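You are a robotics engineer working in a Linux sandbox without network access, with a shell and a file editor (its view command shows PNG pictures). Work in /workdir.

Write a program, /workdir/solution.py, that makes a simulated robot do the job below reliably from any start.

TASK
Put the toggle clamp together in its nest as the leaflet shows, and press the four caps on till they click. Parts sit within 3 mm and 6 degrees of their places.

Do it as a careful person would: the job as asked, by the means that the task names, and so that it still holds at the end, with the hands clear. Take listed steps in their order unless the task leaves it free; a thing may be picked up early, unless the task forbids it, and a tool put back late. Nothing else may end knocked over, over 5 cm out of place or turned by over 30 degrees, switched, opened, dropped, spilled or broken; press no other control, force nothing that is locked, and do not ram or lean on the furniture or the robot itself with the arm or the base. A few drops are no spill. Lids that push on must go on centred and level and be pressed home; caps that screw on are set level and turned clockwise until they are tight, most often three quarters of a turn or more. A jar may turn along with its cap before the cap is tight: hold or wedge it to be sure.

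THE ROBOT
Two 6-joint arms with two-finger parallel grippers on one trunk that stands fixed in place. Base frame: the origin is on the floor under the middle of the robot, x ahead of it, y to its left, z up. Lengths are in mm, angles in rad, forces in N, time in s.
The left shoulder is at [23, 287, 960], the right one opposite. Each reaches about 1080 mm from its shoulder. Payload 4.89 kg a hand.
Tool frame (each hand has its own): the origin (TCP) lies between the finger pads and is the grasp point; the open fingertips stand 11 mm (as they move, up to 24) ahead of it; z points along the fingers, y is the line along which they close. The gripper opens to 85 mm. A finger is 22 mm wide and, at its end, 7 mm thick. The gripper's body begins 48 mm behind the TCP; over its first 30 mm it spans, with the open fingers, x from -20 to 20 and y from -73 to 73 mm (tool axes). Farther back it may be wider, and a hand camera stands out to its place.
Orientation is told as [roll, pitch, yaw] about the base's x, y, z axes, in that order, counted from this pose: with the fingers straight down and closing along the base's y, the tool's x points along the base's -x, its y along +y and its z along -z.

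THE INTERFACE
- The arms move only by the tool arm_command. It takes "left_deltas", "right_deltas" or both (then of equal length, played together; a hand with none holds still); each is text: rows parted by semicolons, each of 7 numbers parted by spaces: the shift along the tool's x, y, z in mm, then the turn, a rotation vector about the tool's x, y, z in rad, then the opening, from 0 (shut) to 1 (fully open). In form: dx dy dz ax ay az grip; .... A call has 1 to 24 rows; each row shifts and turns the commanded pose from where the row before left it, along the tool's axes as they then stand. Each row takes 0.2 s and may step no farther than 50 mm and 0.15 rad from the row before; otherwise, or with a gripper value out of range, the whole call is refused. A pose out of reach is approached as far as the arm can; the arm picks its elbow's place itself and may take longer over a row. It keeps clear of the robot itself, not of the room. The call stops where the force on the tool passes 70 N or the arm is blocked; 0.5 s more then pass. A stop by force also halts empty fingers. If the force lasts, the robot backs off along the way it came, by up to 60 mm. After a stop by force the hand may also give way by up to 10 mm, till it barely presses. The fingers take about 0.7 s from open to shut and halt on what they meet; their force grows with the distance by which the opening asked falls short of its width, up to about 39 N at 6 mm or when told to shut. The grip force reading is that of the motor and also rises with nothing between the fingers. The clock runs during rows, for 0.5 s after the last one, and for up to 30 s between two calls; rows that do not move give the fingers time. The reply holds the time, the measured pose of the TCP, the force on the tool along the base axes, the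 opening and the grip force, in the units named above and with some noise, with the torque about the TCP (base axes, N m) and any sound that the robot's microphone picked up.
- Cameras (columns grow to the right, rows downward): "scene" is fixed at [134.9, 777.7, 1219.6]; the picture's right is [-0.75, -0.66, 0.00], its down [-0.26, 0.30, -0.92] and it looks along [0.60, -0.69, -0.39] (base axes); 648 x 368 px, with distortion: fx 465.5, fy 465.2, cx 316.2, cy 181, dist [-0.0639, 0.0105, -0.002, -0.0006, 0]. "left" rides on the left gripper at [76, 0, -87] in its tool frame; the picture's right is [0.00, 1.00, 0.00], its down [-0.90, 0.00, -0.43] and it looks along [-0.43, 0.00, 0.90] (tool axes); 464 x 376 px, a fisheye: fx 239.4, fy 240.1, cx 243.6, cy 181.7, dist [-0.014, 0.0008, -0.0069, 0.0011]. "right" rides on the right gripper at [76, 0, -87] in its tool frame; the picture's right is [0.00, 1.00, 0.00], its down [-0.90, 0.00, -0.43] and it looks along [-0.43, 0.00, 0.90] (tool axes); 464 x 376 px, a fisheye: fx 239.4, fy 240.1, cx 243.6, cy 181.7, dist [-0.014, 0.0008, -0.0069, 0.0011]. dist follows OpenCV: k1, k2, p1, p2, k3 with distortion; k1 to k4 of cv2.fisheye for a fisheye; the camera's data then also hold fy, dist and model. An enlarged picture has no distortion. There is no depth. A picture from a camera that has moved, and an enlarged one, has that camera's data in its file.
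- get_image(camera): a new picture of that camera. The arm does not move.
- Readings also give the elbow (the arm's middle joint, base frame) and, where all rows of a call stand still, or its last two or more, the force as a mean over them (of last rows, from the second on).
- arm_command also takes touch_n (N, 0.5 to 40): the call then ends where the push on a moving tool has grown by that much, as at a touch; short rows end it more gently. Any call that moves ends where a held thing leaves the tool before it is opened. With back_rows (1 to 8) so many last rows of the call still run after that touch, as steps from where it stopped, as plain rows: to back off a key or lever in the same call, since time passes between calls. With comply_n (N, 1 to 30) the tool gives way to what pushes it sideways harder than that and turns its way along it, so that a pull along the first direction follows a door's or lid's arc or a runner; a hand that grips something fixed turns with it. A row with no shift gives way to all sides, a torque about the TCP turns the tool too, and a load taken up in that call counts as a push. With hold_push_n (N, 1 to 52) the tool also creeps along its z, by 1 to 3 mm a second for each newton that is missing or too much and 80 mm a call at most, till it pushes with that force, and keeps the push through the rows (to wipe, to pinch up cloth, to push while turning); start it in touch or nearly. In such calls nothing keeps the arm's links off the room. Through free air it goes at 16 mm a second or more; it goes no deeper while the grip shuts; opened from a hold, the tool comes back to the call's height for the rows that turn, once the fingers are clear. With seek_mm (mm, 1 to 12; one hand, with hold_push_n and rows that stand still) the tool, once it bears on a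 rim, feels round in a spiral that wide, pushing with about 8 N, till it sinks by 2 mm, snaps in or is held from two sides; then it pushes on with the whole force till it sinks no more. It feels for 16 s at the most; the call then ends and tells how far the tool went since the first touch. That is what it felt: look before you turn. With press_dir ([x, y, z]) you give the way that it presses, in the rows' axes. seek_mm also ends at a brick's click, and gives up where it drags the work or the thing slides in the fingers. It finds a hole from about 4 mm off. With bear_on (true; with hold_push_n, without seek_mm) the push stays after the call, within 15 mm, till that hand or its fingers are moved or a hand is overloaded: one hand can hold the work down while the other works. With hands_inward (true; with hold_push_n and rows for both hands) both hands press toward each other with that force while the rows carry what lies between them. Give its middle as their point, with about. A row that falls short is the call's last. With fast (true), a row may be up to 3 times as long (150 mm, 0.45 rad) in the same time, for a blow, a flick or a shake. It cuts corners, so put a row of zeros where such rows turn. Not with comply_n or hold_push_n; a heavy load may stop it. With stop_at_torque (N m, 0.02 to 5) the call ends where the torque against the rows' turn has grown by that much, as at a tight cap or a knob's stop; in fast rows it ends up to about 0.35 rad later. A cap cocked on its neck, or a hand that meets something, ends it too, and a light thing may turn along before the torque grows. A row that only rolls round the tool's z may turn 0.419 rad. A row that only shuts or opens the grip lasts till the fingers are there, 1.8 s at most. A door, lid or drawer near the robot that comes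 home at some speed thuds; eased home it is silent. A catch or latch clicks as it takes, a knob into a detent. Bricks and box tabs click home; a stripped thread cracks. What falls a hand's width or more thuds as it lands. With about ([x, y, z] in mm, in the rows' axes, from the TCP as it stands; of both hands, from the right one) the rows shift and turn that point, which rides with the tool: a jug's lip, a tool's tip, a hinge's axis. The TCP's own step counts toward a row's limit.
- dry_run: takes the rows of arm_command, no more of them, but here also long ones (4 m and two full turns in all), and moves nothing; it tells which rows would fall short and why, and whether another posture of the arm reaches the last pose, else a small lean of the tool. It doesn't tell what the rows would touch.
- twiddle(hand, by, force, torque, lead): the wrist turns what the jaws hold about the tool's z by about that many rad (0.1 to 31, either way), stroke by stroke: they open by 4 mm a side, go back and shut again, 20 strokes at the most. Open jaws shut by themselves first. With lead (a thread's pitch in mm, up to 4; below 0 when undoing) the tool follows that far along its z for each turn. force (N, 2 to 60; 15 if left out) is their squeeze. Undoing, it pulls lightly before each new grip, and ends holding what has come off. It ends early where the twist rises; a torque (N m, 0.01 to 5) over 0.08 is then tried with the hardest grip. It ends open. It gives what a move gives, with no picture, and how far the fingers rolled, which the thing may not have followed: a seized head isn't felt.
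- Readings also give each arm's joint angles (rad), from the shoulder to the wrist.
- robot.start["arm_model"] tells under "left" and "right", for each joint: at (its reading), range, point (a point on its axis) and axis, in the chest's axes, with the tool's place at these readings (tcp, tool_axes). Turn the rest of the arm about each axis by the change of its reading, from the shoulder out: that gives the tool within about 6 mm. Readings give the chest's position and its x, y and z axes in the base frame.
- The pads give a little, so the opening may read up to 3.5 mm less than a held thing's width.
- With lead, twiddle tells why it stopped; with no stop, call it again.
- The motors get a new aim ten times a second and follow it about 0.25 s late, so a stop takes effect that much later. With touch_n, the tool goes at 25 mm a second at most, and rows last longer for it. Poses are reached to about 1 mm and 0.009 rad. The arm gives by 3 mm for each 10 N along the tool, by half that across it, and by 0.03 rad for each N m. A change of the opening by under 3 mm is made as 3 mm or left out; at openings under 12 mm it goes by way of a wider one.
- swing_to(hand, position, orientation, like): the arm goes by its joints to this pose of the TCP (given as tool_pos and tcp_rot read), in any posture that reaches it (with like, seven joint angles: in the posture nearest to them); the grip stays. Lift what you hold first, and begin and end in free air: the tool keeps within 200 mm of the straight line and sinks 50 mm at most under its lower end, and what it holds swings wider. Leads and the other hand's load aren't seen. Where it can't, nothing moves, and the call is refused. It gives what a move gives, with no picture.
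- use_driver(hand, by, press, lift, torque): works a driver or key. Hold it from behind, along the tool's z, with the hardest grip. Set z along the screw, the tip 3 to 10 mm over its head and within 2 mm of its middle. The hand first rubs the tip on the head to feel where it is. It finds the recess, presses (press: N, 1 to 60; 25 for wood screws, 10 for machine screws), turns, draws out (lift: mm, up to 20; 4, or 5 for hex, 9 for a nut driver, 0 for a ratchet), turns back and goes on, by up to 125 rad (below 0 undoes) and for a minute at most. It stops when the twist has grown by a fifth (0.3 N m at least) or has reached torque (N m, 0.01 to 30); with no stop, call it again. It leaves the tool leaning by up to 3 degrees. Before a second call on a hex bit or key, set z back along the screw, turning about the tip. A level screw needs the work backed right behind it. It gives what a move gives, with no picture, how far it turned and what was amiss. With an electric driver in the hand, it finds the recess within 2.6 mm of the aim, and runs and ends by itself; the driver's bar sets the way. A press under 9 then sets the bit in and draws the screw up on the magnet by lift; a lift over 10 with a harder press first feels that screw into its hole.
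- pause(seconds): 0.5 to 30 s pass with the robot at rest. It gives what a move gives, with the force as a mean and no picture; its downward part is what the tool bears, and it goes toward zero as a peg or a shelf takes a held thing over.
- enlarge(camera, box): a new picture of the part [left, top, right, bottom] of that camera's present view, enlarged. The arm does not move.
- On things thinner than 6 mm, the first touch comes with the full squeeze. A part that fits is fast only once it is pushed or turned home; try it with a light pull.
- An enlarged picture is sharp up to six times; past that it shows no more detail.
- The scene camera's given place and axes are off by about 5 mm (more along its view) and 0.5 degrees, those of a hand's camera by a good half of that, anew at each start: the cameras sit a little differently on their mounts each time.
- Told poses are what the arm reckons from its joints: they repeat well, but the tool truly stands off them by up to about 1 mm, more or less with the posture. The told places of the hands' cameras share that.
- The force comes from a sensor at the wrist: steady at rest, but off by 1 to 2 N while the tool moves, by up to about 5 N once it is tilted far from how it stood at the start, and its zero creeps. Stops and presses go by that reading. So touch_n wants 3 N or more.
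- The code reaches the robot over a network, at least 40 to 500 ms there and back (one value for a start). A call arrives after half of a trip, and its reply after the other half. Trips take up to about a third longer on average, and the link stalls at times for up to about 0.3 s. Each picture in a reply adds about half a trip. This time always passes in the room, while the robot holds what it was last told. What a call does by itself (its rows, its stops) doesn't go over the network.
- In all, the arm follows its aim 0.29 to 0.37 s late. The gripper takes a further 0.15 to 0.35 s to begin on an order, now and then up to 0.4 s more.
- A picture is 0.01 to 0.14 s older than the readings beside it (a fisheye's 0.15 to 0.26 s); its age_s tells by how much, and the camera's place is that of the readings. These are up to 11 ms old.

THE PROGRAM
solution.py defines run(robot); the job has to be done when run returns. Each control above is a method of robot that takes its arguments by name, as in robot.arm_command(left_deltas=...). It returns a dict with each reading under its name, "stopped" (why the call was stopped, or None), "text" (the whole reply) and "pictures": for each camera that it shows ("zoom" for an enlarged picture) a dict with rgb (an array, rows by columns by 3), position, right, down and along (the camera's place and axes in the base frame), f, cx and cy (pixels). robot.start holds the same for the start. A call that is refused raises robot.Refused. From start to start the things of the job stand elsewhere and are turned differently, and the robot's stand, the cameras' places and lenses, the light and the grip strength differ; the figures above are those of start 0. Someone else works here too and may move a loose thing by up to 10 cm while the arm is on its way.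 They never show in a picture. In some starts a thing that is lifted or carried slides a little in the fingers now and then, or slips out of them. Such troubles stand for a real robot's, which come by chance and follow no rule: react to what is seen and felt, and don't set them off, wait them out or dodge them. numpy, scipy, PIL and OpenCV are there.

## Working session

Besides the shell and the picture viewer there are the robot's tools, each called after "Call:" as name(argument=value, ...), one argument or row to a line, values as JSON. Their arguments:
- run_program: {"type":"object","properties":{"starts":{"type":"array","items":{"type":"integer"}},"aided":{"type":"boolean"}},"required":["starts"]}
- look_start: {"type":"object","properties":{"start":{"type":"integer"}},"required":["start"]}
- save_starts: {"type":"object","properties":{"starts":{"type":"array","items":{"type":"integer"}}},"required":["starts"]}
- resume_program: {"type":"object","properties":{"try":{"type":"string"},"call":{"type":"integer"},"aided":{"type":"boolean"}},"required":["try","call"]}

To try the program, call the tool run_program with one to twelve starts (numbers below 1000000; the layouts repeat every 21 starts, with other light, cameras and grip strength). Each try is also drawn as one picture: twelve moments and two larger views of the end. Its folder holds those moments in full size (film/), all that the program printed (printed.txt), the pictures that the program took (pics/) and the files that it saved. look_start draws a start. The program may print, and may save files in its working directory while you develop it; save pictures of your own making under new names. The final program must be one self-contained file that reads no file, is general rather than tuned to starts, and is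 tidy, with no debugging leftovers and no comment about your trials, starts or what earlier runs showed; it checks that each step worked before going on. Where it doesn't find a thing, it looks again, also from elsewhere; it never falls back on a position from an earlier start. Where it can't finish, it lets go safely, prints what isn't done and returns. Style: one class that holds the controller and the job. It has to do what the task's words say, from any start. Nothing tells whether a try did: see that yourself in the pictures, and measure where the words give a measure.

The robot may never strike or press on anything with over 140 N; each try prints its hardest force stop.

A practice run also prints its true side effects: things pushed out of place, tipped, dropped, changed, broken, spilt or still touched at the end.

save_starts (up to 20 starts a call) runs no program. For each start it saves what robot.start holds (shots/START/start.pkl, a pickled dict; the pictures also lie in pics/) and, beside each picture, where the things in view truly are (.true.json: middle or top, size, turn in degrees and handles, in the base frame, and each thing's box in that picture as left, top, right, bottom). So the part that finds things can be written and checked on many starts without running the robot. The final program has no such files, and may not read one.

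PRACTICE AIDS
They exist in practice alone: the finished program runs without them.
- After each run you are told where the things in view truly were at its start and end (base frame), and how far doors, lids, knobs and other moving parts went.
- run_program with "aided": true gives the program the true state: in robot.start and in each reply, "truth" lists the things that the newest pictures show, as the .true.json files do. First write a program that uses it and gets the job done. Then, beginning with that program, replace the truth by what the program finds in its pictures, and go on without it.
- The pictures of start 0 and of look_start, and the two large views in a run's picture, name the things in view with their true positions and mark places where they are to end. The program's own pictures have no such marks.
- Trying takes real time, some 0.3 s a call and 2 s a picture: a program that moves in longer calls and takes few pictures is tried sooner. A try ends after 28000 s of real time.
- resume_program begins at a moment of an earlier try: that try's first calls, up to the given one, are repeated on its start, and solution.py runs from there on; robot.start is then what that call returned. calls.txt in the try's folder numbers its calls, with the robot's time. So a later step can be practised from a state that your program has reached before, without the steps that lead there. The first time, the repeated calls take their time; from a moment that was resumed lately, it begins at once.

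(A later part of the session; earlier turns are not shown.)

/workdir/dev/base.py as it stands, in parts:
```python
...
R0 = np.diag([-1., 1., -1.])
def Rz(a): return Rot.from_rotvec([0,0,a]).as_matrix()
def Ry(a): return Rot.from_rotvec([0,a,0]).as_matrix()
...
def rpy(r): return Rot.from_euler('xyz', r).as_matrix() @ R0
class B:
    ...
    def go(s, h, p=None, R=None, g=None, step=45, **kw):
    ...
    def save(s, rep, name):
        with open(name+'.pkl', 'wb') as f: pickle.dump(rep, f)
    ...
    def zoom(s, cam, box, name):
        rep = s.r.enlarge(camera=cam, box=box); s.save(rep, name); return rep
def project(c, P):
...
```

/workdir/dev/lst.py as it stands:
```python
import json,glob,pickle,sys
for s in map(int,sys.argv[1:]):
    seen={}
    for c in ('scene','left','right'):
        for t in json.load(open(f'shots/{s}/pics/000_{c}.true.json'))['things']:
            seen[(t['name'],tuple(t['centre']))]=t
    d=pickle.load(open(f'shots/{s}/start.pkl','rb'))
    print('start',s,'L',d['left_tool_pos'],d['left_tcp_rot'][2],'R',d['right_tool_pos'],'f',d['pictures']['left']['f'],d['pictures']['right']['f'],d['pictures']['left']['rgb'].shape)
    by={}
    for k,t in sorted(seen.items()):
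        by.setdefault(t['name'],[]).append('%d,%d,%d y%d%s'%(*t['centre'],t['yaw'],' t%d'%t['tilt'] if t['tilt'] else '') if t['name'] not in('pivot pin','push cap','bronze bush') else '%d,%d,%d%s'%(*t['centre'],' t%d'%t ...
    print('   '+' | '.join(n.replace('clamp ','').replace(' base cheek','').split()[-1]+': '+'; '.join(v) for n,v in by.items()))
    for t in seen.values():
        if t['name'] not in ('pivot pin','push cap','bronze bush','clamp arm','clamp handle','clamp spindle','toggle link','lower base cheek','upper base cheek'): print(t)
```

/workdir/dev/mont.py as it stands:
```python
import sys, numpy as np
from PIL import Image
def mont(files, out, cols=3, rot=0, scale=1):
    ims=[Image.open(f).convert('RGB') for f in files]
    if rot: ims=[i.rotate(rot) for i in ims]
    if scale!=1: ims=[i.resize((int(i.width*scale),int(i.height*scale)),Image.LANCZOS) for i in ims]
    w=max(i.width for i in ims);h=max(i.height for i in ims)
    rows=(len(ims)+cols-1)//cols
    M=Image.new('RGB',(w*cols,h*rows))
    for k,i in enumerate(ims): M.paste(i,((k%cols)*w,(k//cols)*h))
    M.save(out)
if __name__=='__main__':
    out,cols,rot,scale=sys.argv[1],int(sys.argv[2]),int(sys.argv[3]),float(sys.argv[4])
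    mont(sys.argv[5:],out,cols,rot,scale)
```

```bash
cd /workdir
cat >> dev/base.py <<'EOF'
def rays(c, uv):
    uv = np.atleast_2d(np.array(uv, float))
    u = (uv[:,0]-c['cx'])/c['f']; v = (uv[:,1]-c['cy'])/c.get('fy', c['f'])
    if c.get('model') == 'fisheye':
        td = np.hypot(u, v); th = td.copy(); k = c['dist']
        for _ in range(8): th = td/(1+k[0]*th**2+k[1]*th**4+k[2]*th**6+k[3]*th**8)
        s = np.sin(th)/np.maximum(td,1e-9); d = np.stack([u*s, v*s, np.cos(th)], -1)
    else:
        d = np.stack([u, v, np.ones_like(u)], -1)
    return d @ np.array([c['right'], c['down'], c['along']])
def onplane(c, uv, z):
    d = rays(c, uv); return c['position'] + d*((z-c['position'][2])/d[:,2])[:,None]
def ortho(c, centre, z, half, ppm, yaw=0):
    hx, hy = (half, half) if np.isscalar(half) else half
    a, b = np.meshgrid(np.arange(-hx*ppm, hx*ppm)/ppm, -np.arange(-hy*ppm, hy*ppm)/ppm)
    P = np.stack([centre[0]+a*np.cos(yaw)-b*np.sin(yaw), centre[1]+a*np.sin(yaw)+b*np.cos(yaw), np.full(a.shape, float(z))], -1)
    uv = project(c, P.reshape(-1,3)).reshape(a.shape+(2,)).astype(np.float32)
    return cv2.remap(c['rgb'], uv[...,0], uv[...,1], cv2.INTER_CUBIC)
CAMP = np.array([76.,0,-87]); CAMR = np.array([[0,1,0],[-0.9025,0,-0.4307],[-0.4307,0,0.9025]])
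def camdata(b, h):
    c = dict(b.r.start['pictures'][h]); R = rpy(b.last[h+'_tcp_rot']); p = np.array(b.last[h+'_tool_pos'])
    c['position'] = p + R@CAMP; c['right'], c['down'], c['along'] = CAMR @ R.T
    return c
def zoom_at(b, h, P, rad, name):
    c = camdata(b, h); uv = project(c, P)[0]; r = rad/np.linalg.norm(np.array(P)-c['position'])*c['f']
    box = [int(max(0,uv[0]-r)), int(max(0,uv[1]-r)), int(min(464,uv[0]+r)), int(min(376,uv[1]+r))]
    return b.zoom(h, box, name)
def look(b, h, P, dist, yaw=0, off=0., tilt=0.):
    """camera at dist from P; off = angle of sight from the tool's z toward the TCP"""
    R = Rz(yaw)@Ry(tilt)@R0
    d = R@np.array([-np.sin(off),0,np.cos(off)])
    b.go(h, np.array(P)-d*dist-R@CAMP, R)
    b.go(h)
EOF
cat > /tmp/t.py <<'EOF'
exec(open('/workdir/dev/base.py').read())
c=pickle.load(open('/workdir/runs/003_start0/z2.pkl','rb'))['pictures']['zoom']
print(onplane(c,[[190,287],[195,333],[197,378],[120,377]],766))
EOF
python3 /tmp/t.py
cat > dev/ex1.py <<'EOF'
def run(robot):
    b = B(robot); t0=time.time()
    N=[822,-8,760]
    b.go('left',[700,50,1000])
    k=0
    for yaw,off,d in [(0,0,190),(0,.6,200),(-1.2,0,190),(-1.2,.6,200),(1.2,0,190),(1.2,.6,200),(2.2,.5,200)]:
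        look(b,'left',N,d,yaw,off)
        zoom_at(b,'left',N,65,'n%d'%k); k+=1
    look(b,'left',N,330,0,0.1); zoom_at(b,'left',N,165,'nall')
    for y in (-110,95):
        look(b,'left',[815,y,760],190,0,0.1); zoom_at(b,'left',[815,y,760],65,'n%d'%k); k+=1
    print(time.time()-t0)
    for name,P,rad in [('upper',[915,306,768],68),('lower',[765,451,750],68),('arm',[685,431,752],85),('spindle',[658,247,748],62)]:
        b.go('left',b.p['left']*[1,1,0]+[0,0,900])
        look(b,'left',P,200,0,0); zoom_at(b,'left',P,rad,name+'0')
        look(b,'left',P,200,0,0.7); zoom_at(b,'left',P,rad,name+'1')
        look(b,'left',P,200,1.3,0.7); zoom_at(b,'left',P,rad,name+'2')
    look(b,'left',[915,370,760],300,0,0.2); zoom_at(b,'left',[915,370,760],135,'rest')
    b.go('left',[600,400,1000],R0)
    for name,P,rad in [('link',[894,-366,762],50),('pin',[818,-292,766],26),('bush',[816,-354,754],26),('cap',[693,-327,746],26),('handle',[658,-457,749],85)]:
        look(b,'right',P,170,0,0); zoom_at(b,'right',P,rad,name+'0')
        look(b,'right',P,190,0,0.75); zoom_at(b,'right',P,rad,name+'1')
        look(b,'right',P,190,1.3,0.75); zoom_at(b,'right',P,rad,name+'2')
    look(b,'right',[840,-320,750],300,0,0.2); zoom_at(b,'right',[840,-320,750],135,'board')
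    print(time.time()-t0)
EOF
cat dev/base.py dev/ex1.py > solution.py
```

```text
[[787.28346128  21.16021134 766.        ]
 [819.56484366  22.72472    766.        ]
 [854.78330084  22.55529393 766.        ]
 [854.06873438 -27.2918652  766.        ]]
```

Call:
run_program(
  starts=[0],
)

```text
start 0: the program ran to its end; ended at 138 s after 123 calls; force stops 0; side effects: none; picture: runs/005_start0/film.png
truly, at the start (base frame, mm): pivot pin middle [855.0, -235.0, 766.0], turned -61.0 degrees; pivot pin middle [980.0, -284.0, 758.0], turned -113.0 degrees; pivot pin middle [818.0, -292.0, 766.0], turned -51.0 degrees; pivot pin middle [628.0, -10.0, 758.0], turned 136.0 degrees; lower base cheek middle [765.0, 451.0, 742.0], turned 77.0 degrees; toggle link middle [894.0, -340.0, 760.0], turned -91.0 degrees; bronze bush middle [612.0, -211.0, 746.0], turned 164.0 degrees; upper base cheek middle [915.0, 306.0, 773.0], turned -86.0 degrees; toggle link middle [893.0, -392.0, 760.0], turned -91.0 degrees; bronze bush middle [816.0, -354.0, 754.0], turned -177.0 degrees; clamp arm middle [685.0, 431.0, 746.0], turned 7.0 degrees; clamp handle middle [658.0, -457.0, 749.0], turned -110.0 degrees; clamp spindle middle [658.0, 247.0, 748.0], turned 17.0 degrees; push cap middle [693.0, -327.0, 746.0], turned 83.0 degrees; push cap middle [607.0, -55.0, 746.0], turned 178.0 degrees; push cap middle [629.0, -250.0, 746.0], turned -113.0 degrees
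truly, at the end (base frame, mm): pivot pin middle [855.0, -235.0, 766.0], turned -61.0 degrees; pivot pin middle [980.0, -284.0, 758.0], turned -113.0 degrees; pivot pin middle [818.0, -292.0, 766.0], turned -51.0 degrees; pivot pin middle [628.0, -10.0, 758.0], turned 136.0 degrees; lower base cheek middle [765.0, 451.0, 742.0], turned 77.0 degrees; toggle link middle [894.0, -340.0, 760.0], turned -91.0 degrees; bronze bush middle [612.0, -211.0, 746.0], turned 164.0 degrees; upper base cheek middle [915.0, 306.0, 773.0], turned -86.0 degrees; toggle link middle [893.0, -392.0, 760.0], turned -91.0 degrees; bronze bush middle [816.0, -354.0, 754.0], turned -177.0 degrees; clamp arm middle [685.0, 431.0, 746.0], turned 7.0 degrees; clamp handle middle [658.0, -457.0, 749.0], turned -110.0 degrees; clamp spindle middle [658.0, 247.0, 748.0], turned 17.0 degrees; push cap middle [693.0, -327.0, 746.0], turned 83.0 degrees; push cap middle [607.0, -55.0, 746.0], turned 178.0 degrees; push cap middle [629.0, -250.0, 746.0], turned -113.0 degrees
38.20238018035889
STOP stopped in row 10 (right hand): the arm was blocked (forearm on something outside); the commanded pose is now the measured one
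STOP stopped in row 3 (right hand): the arm was blocked; the commanded pose is now the measured one
STOP stopped in row 4 (right hand): the arm was blocked (forearm on something outside); the commanded pose is now the measured one
153.2942178249359
```

```bash
cd /workdir; cat runs/005*/printed.txt; ls runs/005*/pics | grep png | tr '\n' ' '
```

```text
38.20238018035889
STOP stopped in row 10 (right hand): the arm was blocked (forearm on something outside); the commanded pose is now the measured one
STOP stopped in row 3 (right hand): the arm was blocked; the commanded pose is now the measured one
STOP stopped in row 4 (right hand): the arm was blocked (forearm on something outside); the commanded pose is now the measured one
153.2942178249359
000_left.png 000_right.png 000_scene.png 004_zoom.png 008_zoom.png 011_zoom.png 015_zoom.png 019_zoom.png 022_zoom.png 026_zoom.png 030_zoom.png 033_zoom.png 037_zoom.png 041_zoom.png 045_zoom.png 048_zoom.png 053_zoom.png 057_zoom.png 060_zoom.png 065_zoom.png 069_zoom.png 072_zoom.png 077_zoom.png 081_zoom.png 084_zoom.png 088_zoom.png 093_zoom.png 096_zoom.png 100_zoom.png 103_zoom.png 107_zoom.png 110_zoom.png 114_zoom.png 117_zoom.png 121_zoom.png 124_zoom.png 128_zoom.png 131_zoom.png 135_zoom.png 138_zoom.png 141_zoom.png 145_zoom.png 
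```

```bash
cd /workdir; P=runs/005_start0/pics; python3 dev/mont.py /tmp/a.png 4 0 1 $(ls $P/*zoom.png | sed -n 1,12p); python3 dev/mont.py /tmp/b.png 4 0 1 $(ls $P/*zoom.png | sed -n 13,24p); python3 dev/mont.py /tmp/c.png 4 0 1 $(ls $P/*zoom.png | sed -n 25,40p); python3 - <<'EOF'
import pickle
for n in ['link0','link1','link2','pin0','pin1','pin2','bush0','bush1','bush2','cap0','cap1','cap2','handle0','handle1','handle2','board']:
    try:
        r=pickle.load(open(f'/workdir/runs/005_start0/{n}.pkl','rb')); print(n,r['pictures']['zoom']['position'],r['pictures']['zoom']['along'], list(r.keys()) if n=='link0' else '')
    except Exception as e: print(e)
EOF
```

```text
link0 [ 893.  -366.5  931.5] [ 0.4329  0.002  -0.9014] ['stopped', 'text', '2.39 times; it has an f, cx and cy of its own', 'pictures']
link1 [ 762.5 -366.7  900.2] [ 0.4329  0.0014 -0.9015] 
link2 [ 858.9 -491.6  901. ] [ 0.1123  0.4171 -0.902 ] 
pin0 [ 817.3 -293.1  935.3] [ 0.4302  0.0017 -0.9027] 
pin1 [ 687.9 -292.1  904.7] [ 0.4301  0.0018 -0.9028] 
pin2 [ 782.8 -417.6  904.6] [ 0.1129  0.4151 -0.9028] 
bush0 [ 815.5 -355.1  923.6] [ 0.4282  0.0027 -0.9037] 
bush1 [ 685.3 -354.8  893.1] [ 0.4283  0.0028 -0.9037] 
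bush2 [ 780.1 -479.9  892.9] [ 0.1168  0.4156 -0.902 ] 
cap0 [ 691.9 -327.8  915.6] [ 0.4333  0.0011 -0.9013] 
cap1 [ 562.4 -327.4  885.3] [ 0.4335  0.001  -0.9012] 
cap2 [ 657.1 -453.   884.8] [ 0.1179  0.4133 -0.903 ] 
handle0 [ 649.5 -441.5  913.6] [ 0.4183  0.076  -0.9051] 
handle1 [ 580.7 -450.3  899.2] [ 0.4279  0.0357 -0.9031] 
handle2 [ 583.5 -457.3  898.6] [ 0.4109  0.1288 -0.9025] 
board [ 779.  -319.5 1043.5] [ 0.4322 -0.0033 -0.9018] 
```

View /tmp/a.png

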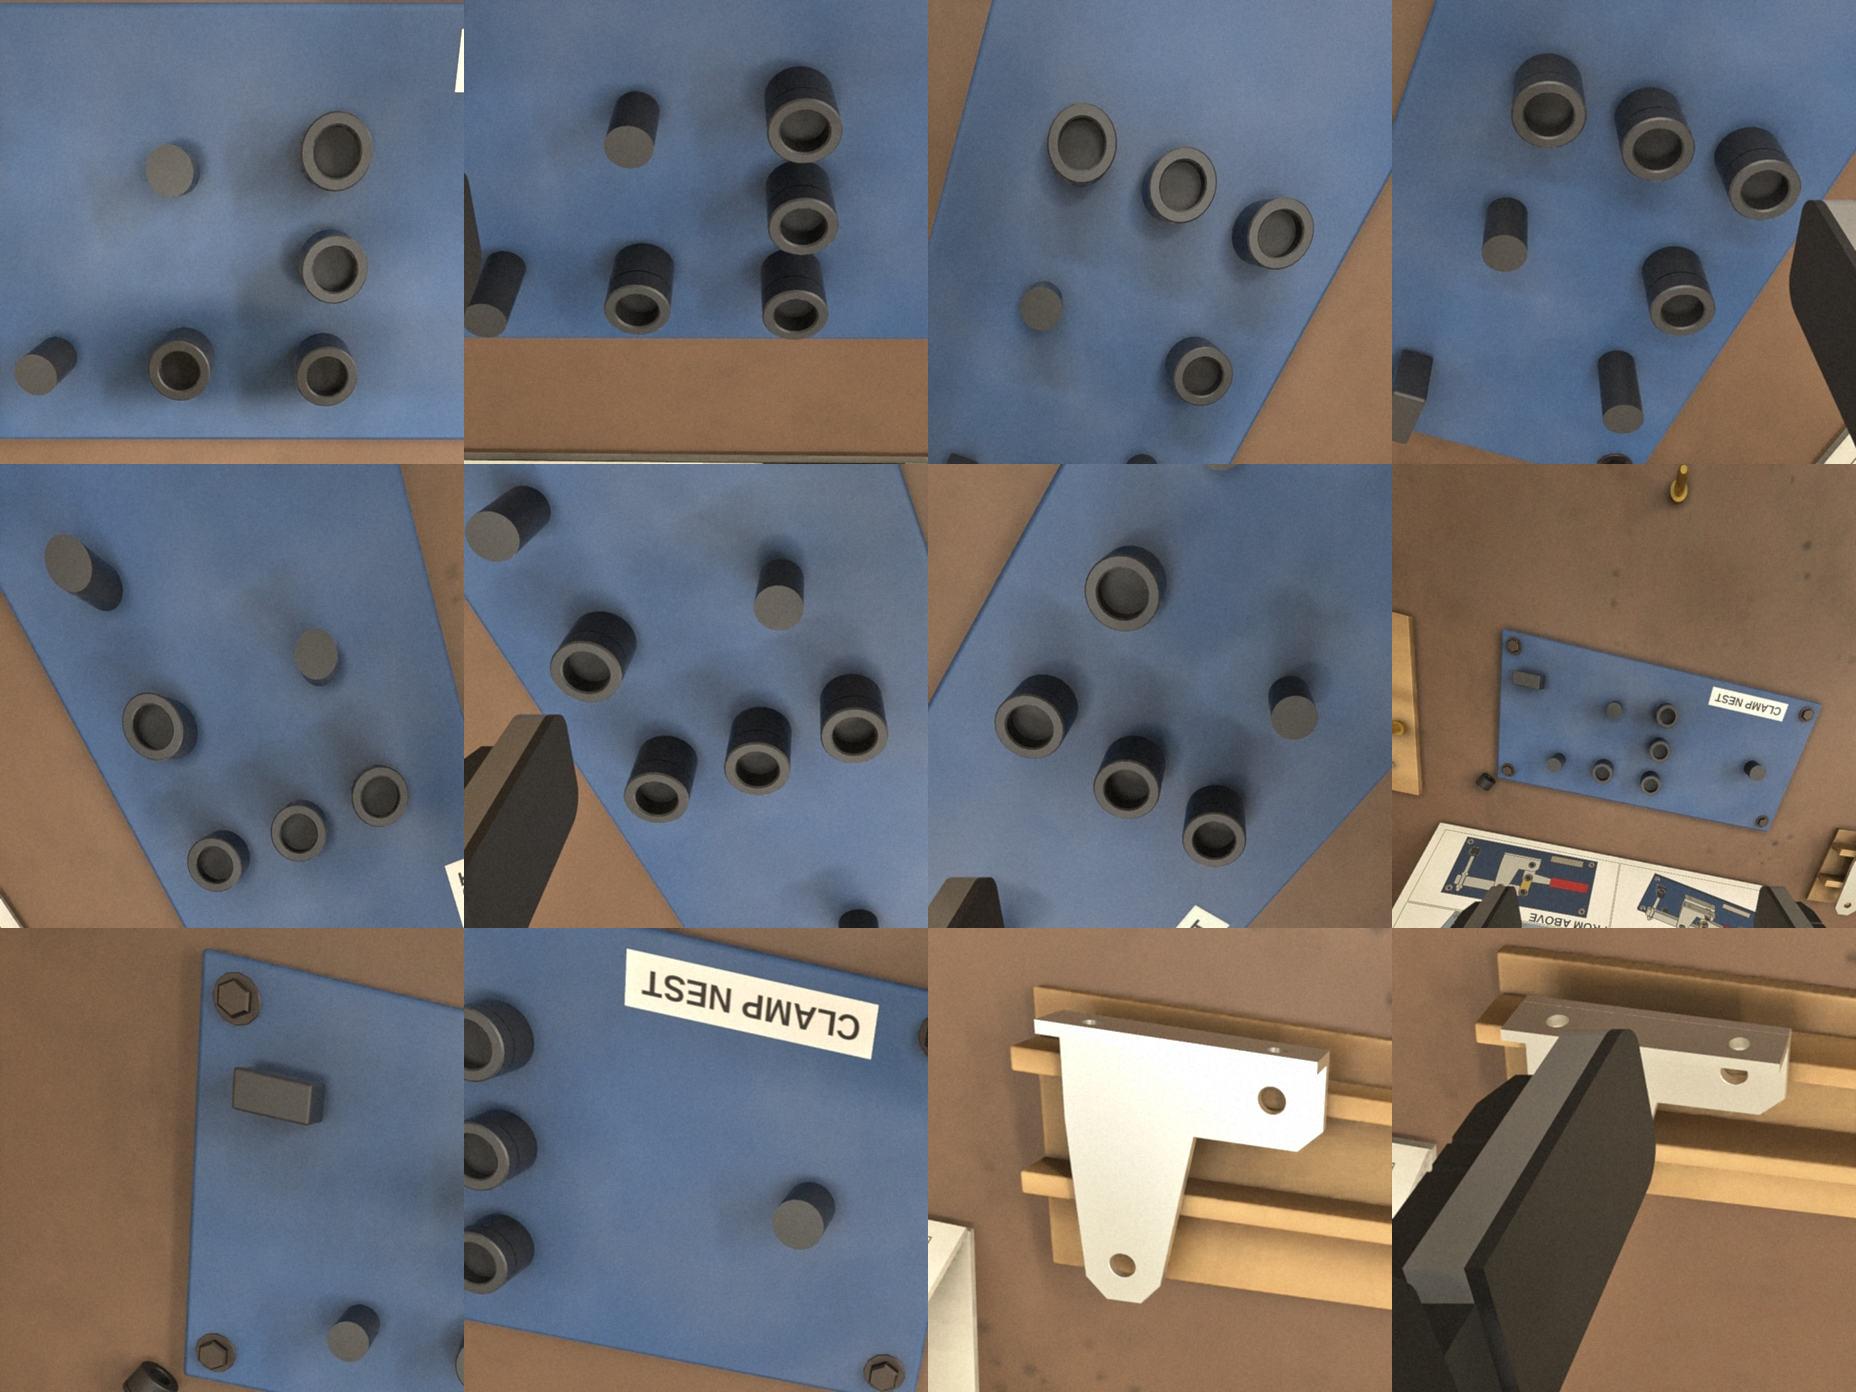

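View /tmp/b.png

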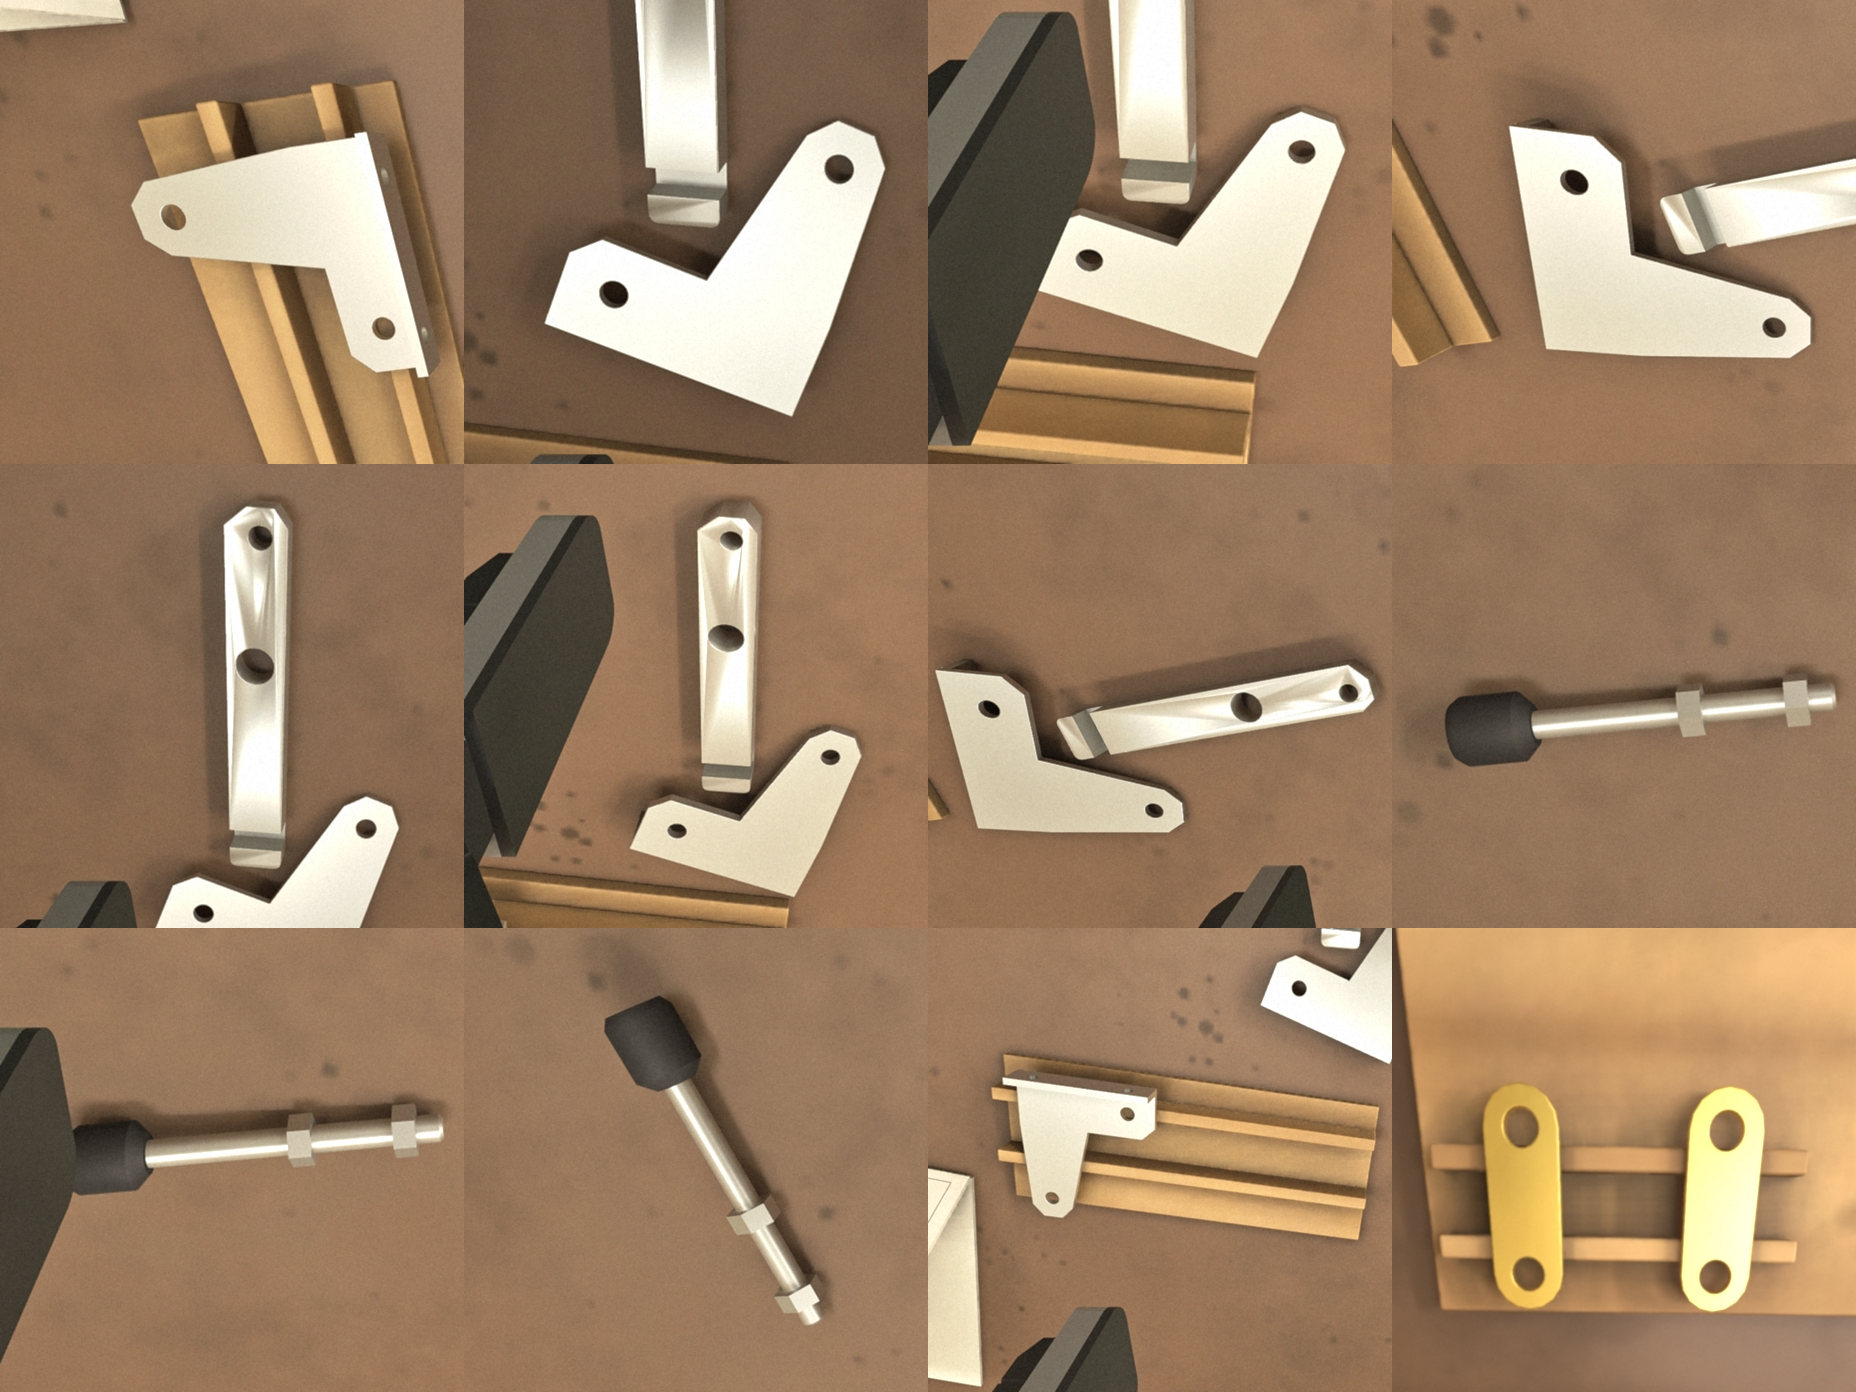

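View /tmp/c.png

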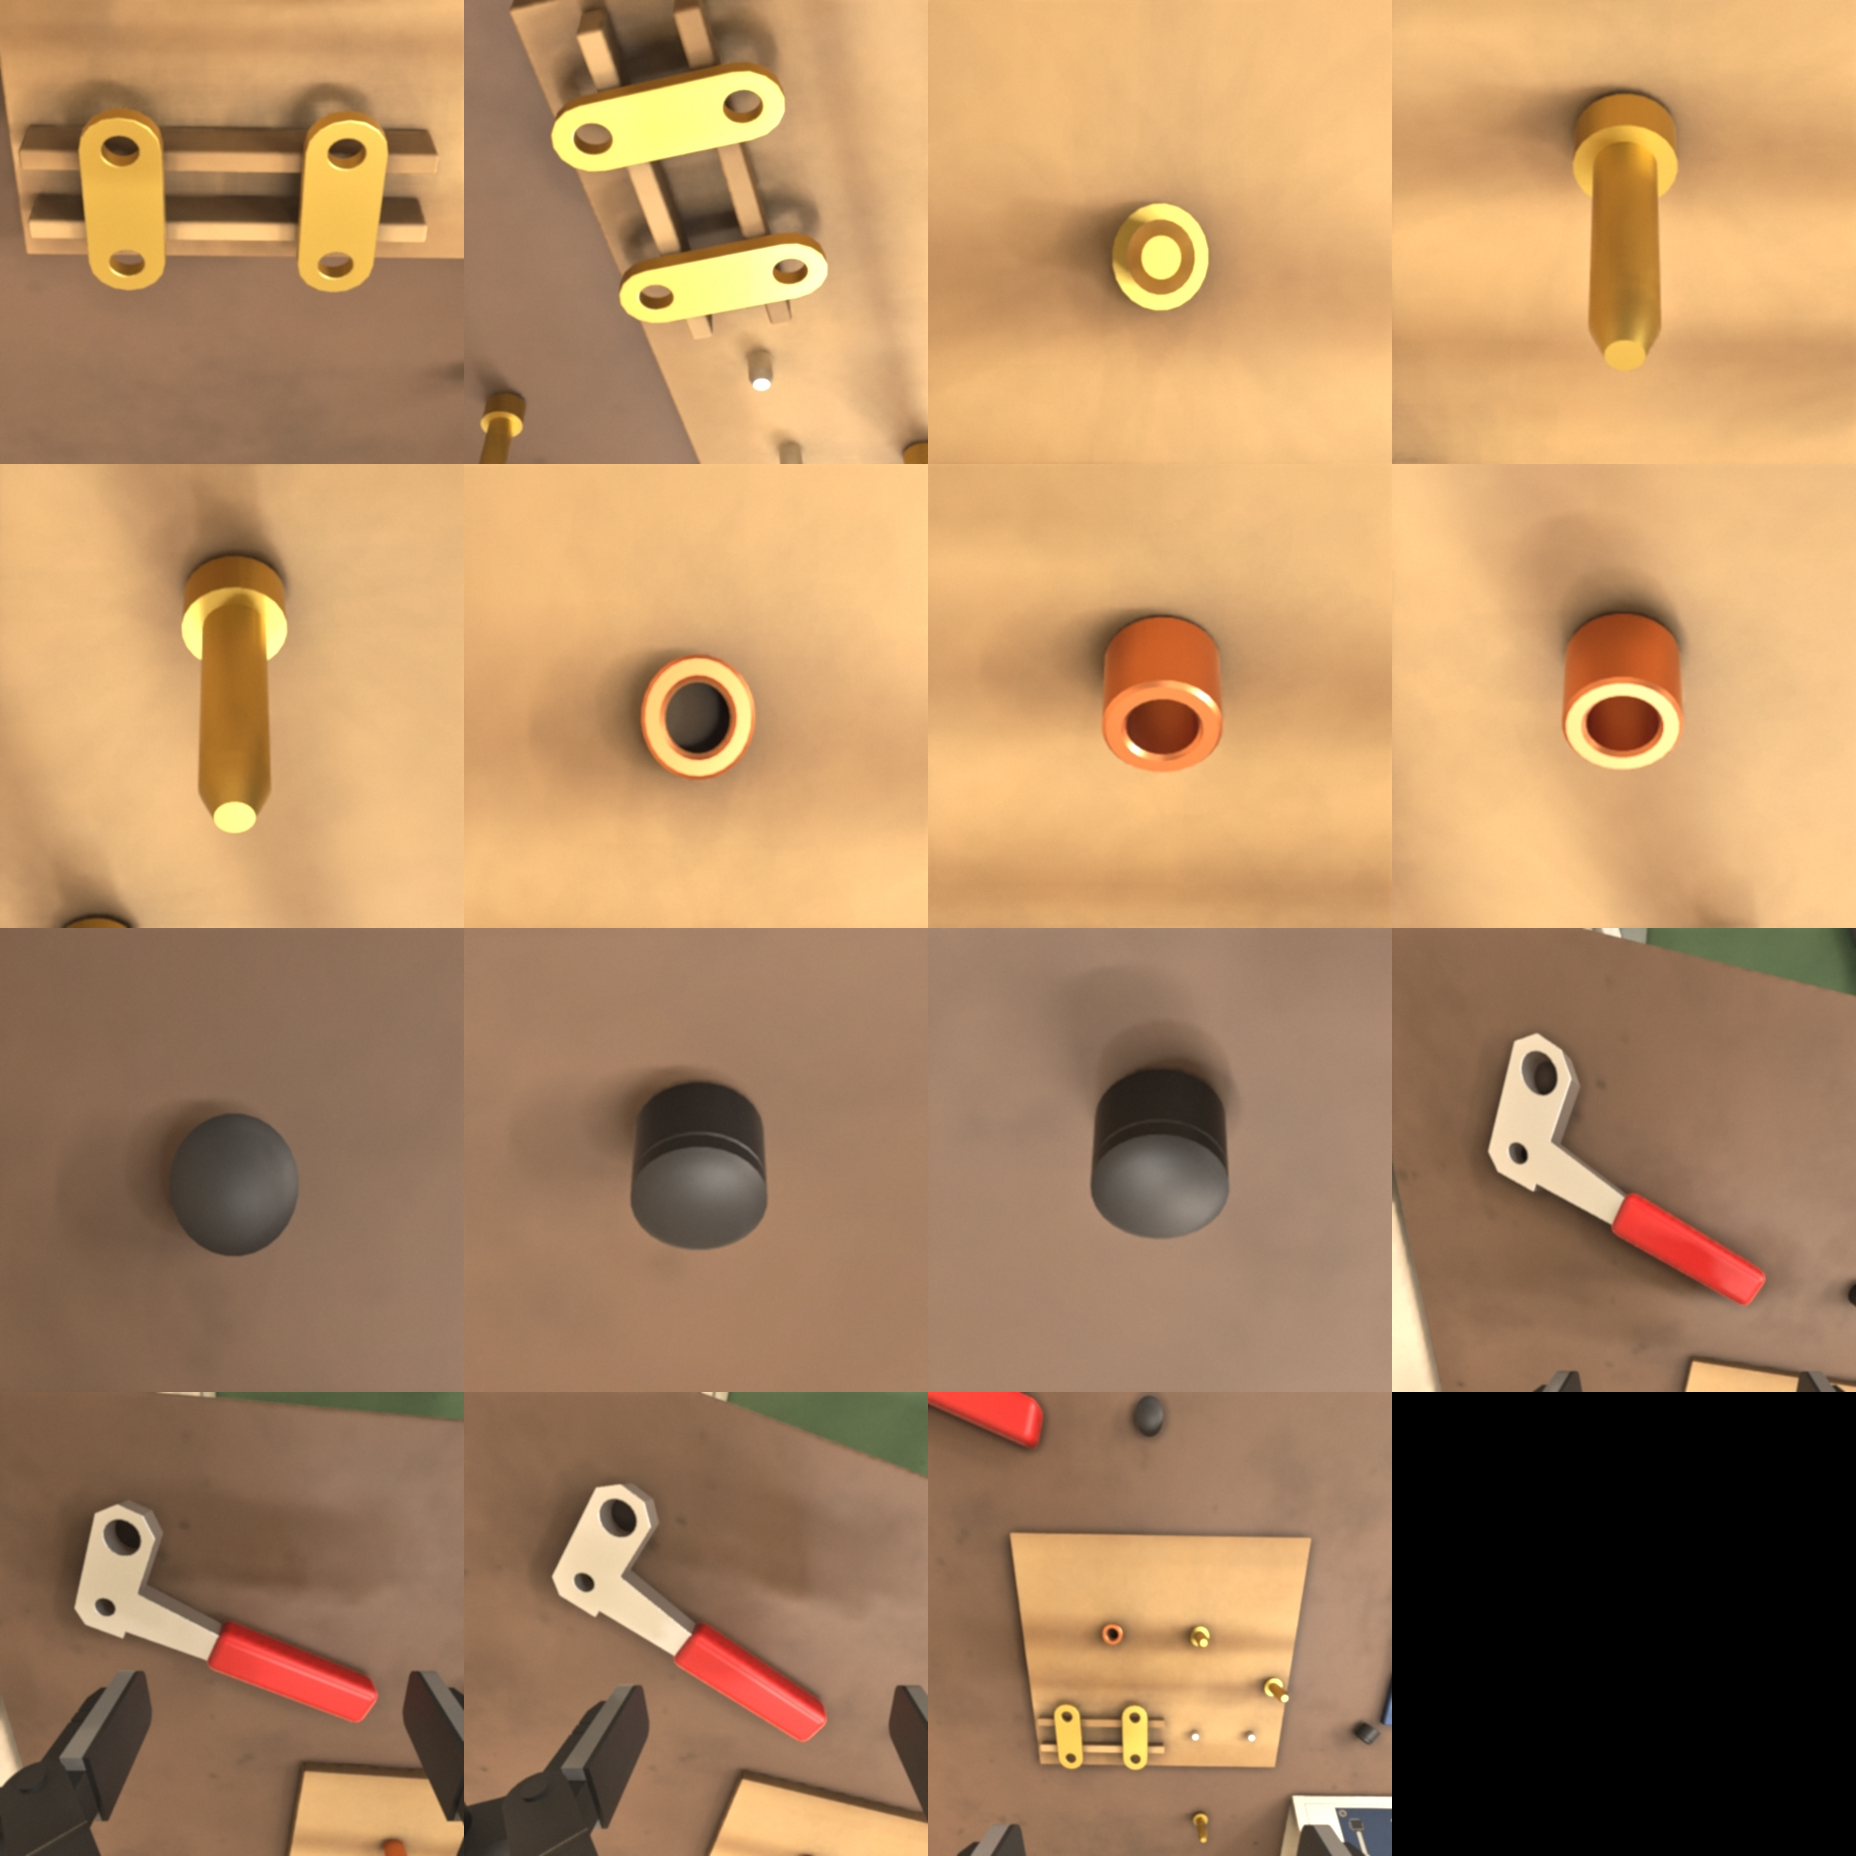

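View /workdir/runs/005_start0/film.png

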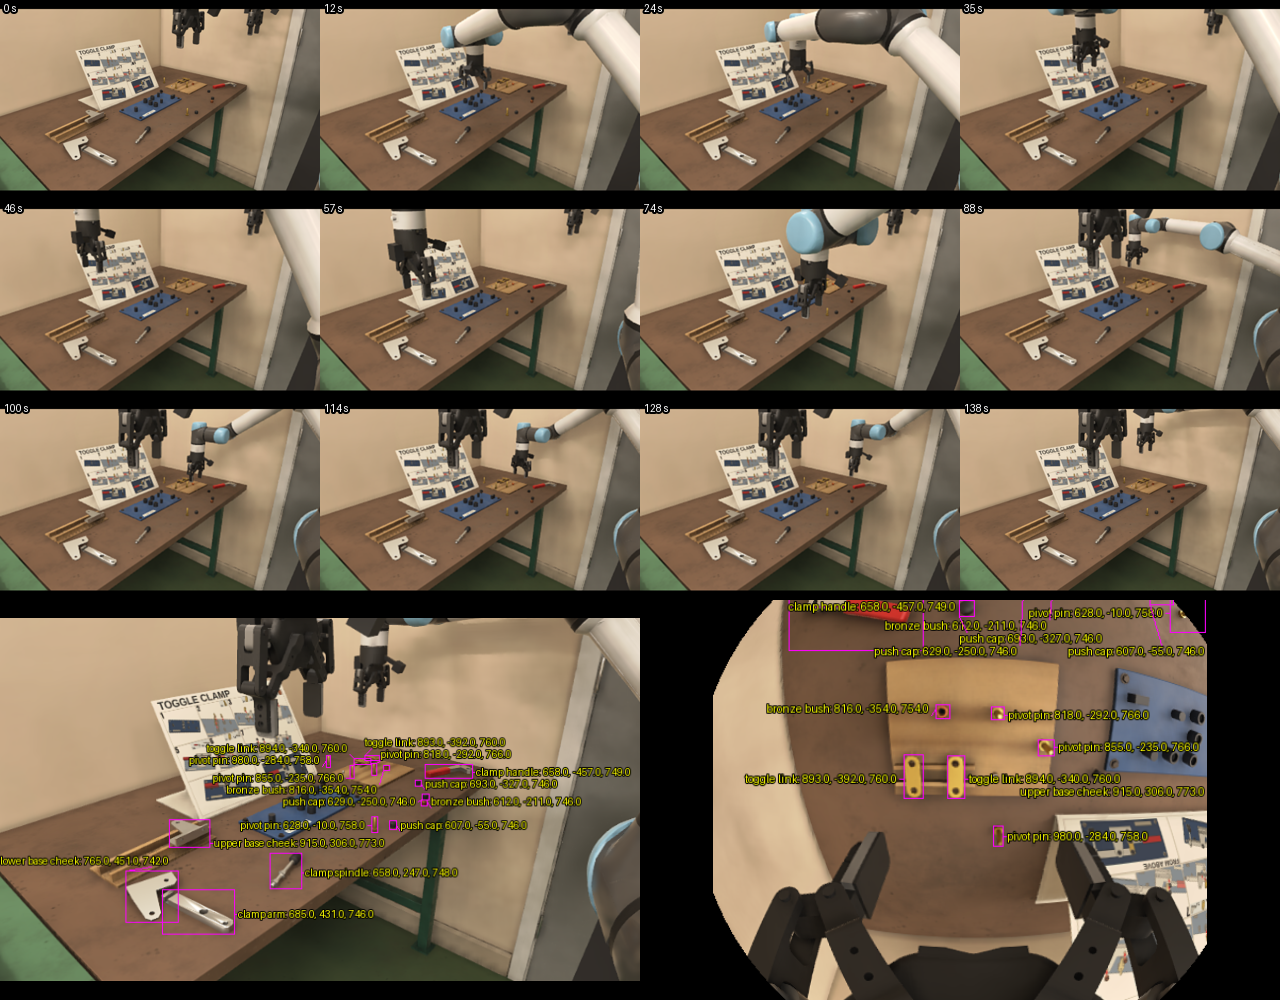

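```bash
cd /workdir; cat > dev/meas.py <<'EOF'
exec(open('/workdir/dev/base.py').read())
from scipy.optimize import least_squares
from scipy.ndimage import map_coordinates, gaussian_filter
def load(run, name):
    r = pickle.load(open(f'/workdir/runs/{run}/{name}.pkl','rb'))
    c = dict(list(r['pictures'].values())[0]); return c
def corrected(c, cal):
    c = dict(c); A = np.array([c['right'], c['down'], c['along']])
    U,_,Vt=np.linalg.svd(A); A=U@Vt
    c['position'] = c['position'] + cal[:3] @ A
    c['right'], c['down'], c['along'] = Rot.from_rotvec(cal[3:6]/200).as_matrix().T @ A
    if len(cal)>6: c['f']=c['f']*(1+cal[6]/200)
    return c
def circle(c, r, n=32):
    a = np.arange(n)*2*np.pi/n
    return np.array(c)+r*np.stack([np.cos(a), np.sin(a), 0*a],-1), np.stack([-np.sin(a), np.cos(a), 0*a],-1)
def seg(a,b,n=8):
    a,b=np.array(a,float),np.array(b,float); t=(np.arange(n)+.5)/n
    return a+t[:,None]*(b-a), np.tile((b-a)/np.linalg.norm(b-a),(n,1))
def cat(l): return np.concatenate([a for a,b in l]), np.concatenate([b for a,b in l])
def search(c, P, T, rng):
    if 'sm' not in c: c['sm'] = cv2.GaussianBlur(np.sqrt(c['rgb'].astype(np.float32)),(0,0),0.8)
    uv = project(c,P); t = project(c,P+0.1*T)-uv; t/=np.linalg.norm(t,axis=1)[:,None]+1e-9; n=np.stack([-t[:,1],t[:,0]],-1)
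    s=np.arange(-rng-1,rng+1.01,0.5)
    prof=0
    for k in (-1.5,0,1.5):
        q=(uv[:,None]+s[None,:,None]*n[:,None]+k*t[:,None]).astype(np.float32)
        prof=prof+cv2.remap(c['sm'],q[...,0],q[...,1],cv2.INTER_LINEAR,borderMode=cv2.BORDER_REPLICATE)/3
    g=np.linalg.norm(prof[:,2:]-prof[:,:-2],axis=2); s=s[1:-1]
    w=g*np.exp(-.5*(s/rng)**2*1.5); i=np.clip(w.argmax(1),1,len(s)-2); j=np.arange(len(P))
    a,b,d=g[j,i-1],g[j,i],g[j,i+1]; off=s[i]+0.5*np.clip(0.5*(a-d)/np.minimum(a-2*b+d,-1e-6),-1,1)
    ok=(uv>3).all(1)&(uv<460).all(1)&(b>0.25)
    return uv+off[:,None]*n, n, ok*np.minimum(b,1)
def fit(views, fn, x0, sig, rngs=(12,8,5,3,2,2)):
    x=np.array(x0,float); x0=x.copy()
    for rng in rngs:
        tg=[search(*fn(x,v),rng) for v in views]
        def res(x):
            out=[]
            for v,(q,n,w) in zip(views,tg):
                c,P,T=fn(x,v); out.append(w*((project(c,P)-q)*n).sum(1))
            return np.concatenate(out+[0.3*(x-x0)/sig])
        s=least_squares(res,x,loss='cauchy',f_scale=max(.4,rng/4)); x=s.x
    print('median res',np.median(np.abs(s.fun)))
    return x
def draw(c,P,S=2):
    im=cv2.resize(c['rgb'],None,fx=S,fy=S,interpolation=cv2.INTER_CUBIC)
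    for u in project(c,P): cv2.circle(im,tuple(np.int32((u+.5)*S*16-8)),16,(0,255,0),-1,cv2.LINE_AA,4)
    return im
def grid(ims,cols,out):
    h=max(i.shape[0] for i in ims);w=max(i.shape[1] for i in ims);rows=(len(ims)+cols-1)//cols
    M=np.zeros((rows*h,cols*w,3),np.uint8)
    for k,i in enumerate(ims): M[k//cols*h:k//cols*h+i.shape[0],k%cols*w:k%cols*w+i.shape[1]]=i
    Image.fromarray(M).save(out)
def gridded(im,half,ppm,step=10):
    im=im.copy(); hx,hy=(half,half) if np.isscalar(half) else half
    for v in np.arange(-200,201,step):
        x=int((hx+v)*ppm); y=int((hy-v)*ppm)
        o=im.copy(); cv2.line(o,(x,0),(x,im.shape[0]),(0,255,255),1); cv2.line(o,(0,y),(im.shape[1],y),(0,255,255),1); im=cv2.addWeighted(im,.65,o,.35,0)
        cv2.putText(im,str(v),(x+1,12),0,.35,(0,0,0),1); cv2.putText(im,str(v),(1,y-1),0,.35,(0,0,0),1)
    return im
EOF
cat > /tmp/t.py <<'EOF'
exec(open('/workdir/dev/meas.py').read())
run='005_start0'
V=[load(run,'n%d'%k) for k in range(7)]
# manual socket centres (A,B,C,D) and post
pts={0:[(337,151),(334,266),(326,373),(179,371),(170,170)],1:[(340,131),(339,224),(331,312),(174,309),(165,147)],2:[(154,142),(255,185),(350,233),(271,376),(112,308)],3:[(157,114),(265,148),(373,187),(290,308),(112,249)],4:[(380,331),(298,367),(215,398),(153,262),(316,190)],5:[(390,269),(293,302),(193,329),(122,203),(314,143)],6:[(102,260),(198,324),(286,376),(194,128),(366,253)]}
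def res(x):
    P=x[6:].reshape(-1,3)
    return np.concatenate([(project(corrected(V[k],x[:6]),P)-np.array(pts[k])).ravel() for k in pts]+[x[:3]/2.5,x[3:6]/1])
x=least_squares(res,np.r_[np.zeros(6),787,21,766,820,22,766,855,22,766,854,-27,766,792,-25,770])
np.set_printoptions(precision=2,suppress=True,linewidth=150)
print(x.x[:6]);print(x.x[6:].reshape(-1,3)); print(np.abs(x.fun).mean())
def fn(x,v):
    c=corrected(v,np.r_[x[:6],x[-1]]); P=x[6:21].reshape(-1,3)
    return (c,*cat([circle(p,x[21]) for p in P[:4]]+[circle(p,x[22]) for p in P[:4]]+[circle(P[4],x[23])]))
y=fit(V,fn,np.r_[x.x,10,7,7,0],np.r_[2.5,2.5,2.5,1,1,1,np.full(18,10),.01],(4,3,2,2))
print(y[:6]);print(y[6:21].reshape(-1,3),y[21:])
y2=fit(V,fn,y,np.r_[2.5,2.5,2.5,1,1,1,np.full(18,10),10],(2,2)); print(y2[:6],y2[21:]);print(y2[6:21].reshape(-1,3))
np.save('/tmp/calL.npy',y)
grid([draw(*fn(y,v)[:2]) for v in V[:2]+V[4:6]],2,'/tmp/a.png')
EOF
python3 /tmp/t.py
```

```text
[-37.1  -12.22  -5.79 -16.07  34.41   9.93]
[[800.55  24.96 753.5 ]
 [821.14  19.95 780.08]
 [836.98  13.07 804.12]
 [854.18 -30.31 779.41]
 [793.93 -29.23 776.54]]
16.36358313667376
median res 0.20666530918531367
[-29.55 -84.83 158.29  -9.53  27.27   5.21]
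[[801.26  24.75 568.57]
 [821.01  20.86 594.4 ]
 [835.74  14.67 618.91]
 [855.2  -28.99 592.34]
 [794.2  -29.74 591.84]] [10.19  7.04  7.01  0.  ]
median res 0.199834486296334
[-28.55 -87.78 159.71  -9.42  25.68   4.94] [10.24  7.07  6.91  4.32]
[[801.63  24.37 561.4 ]
 [821.02  20.75 587.79]
 [835.89  14.69 612.  ]
 [855.27 -28.96 585.15]
 [794.2  -29.88 585.4 ]]
```

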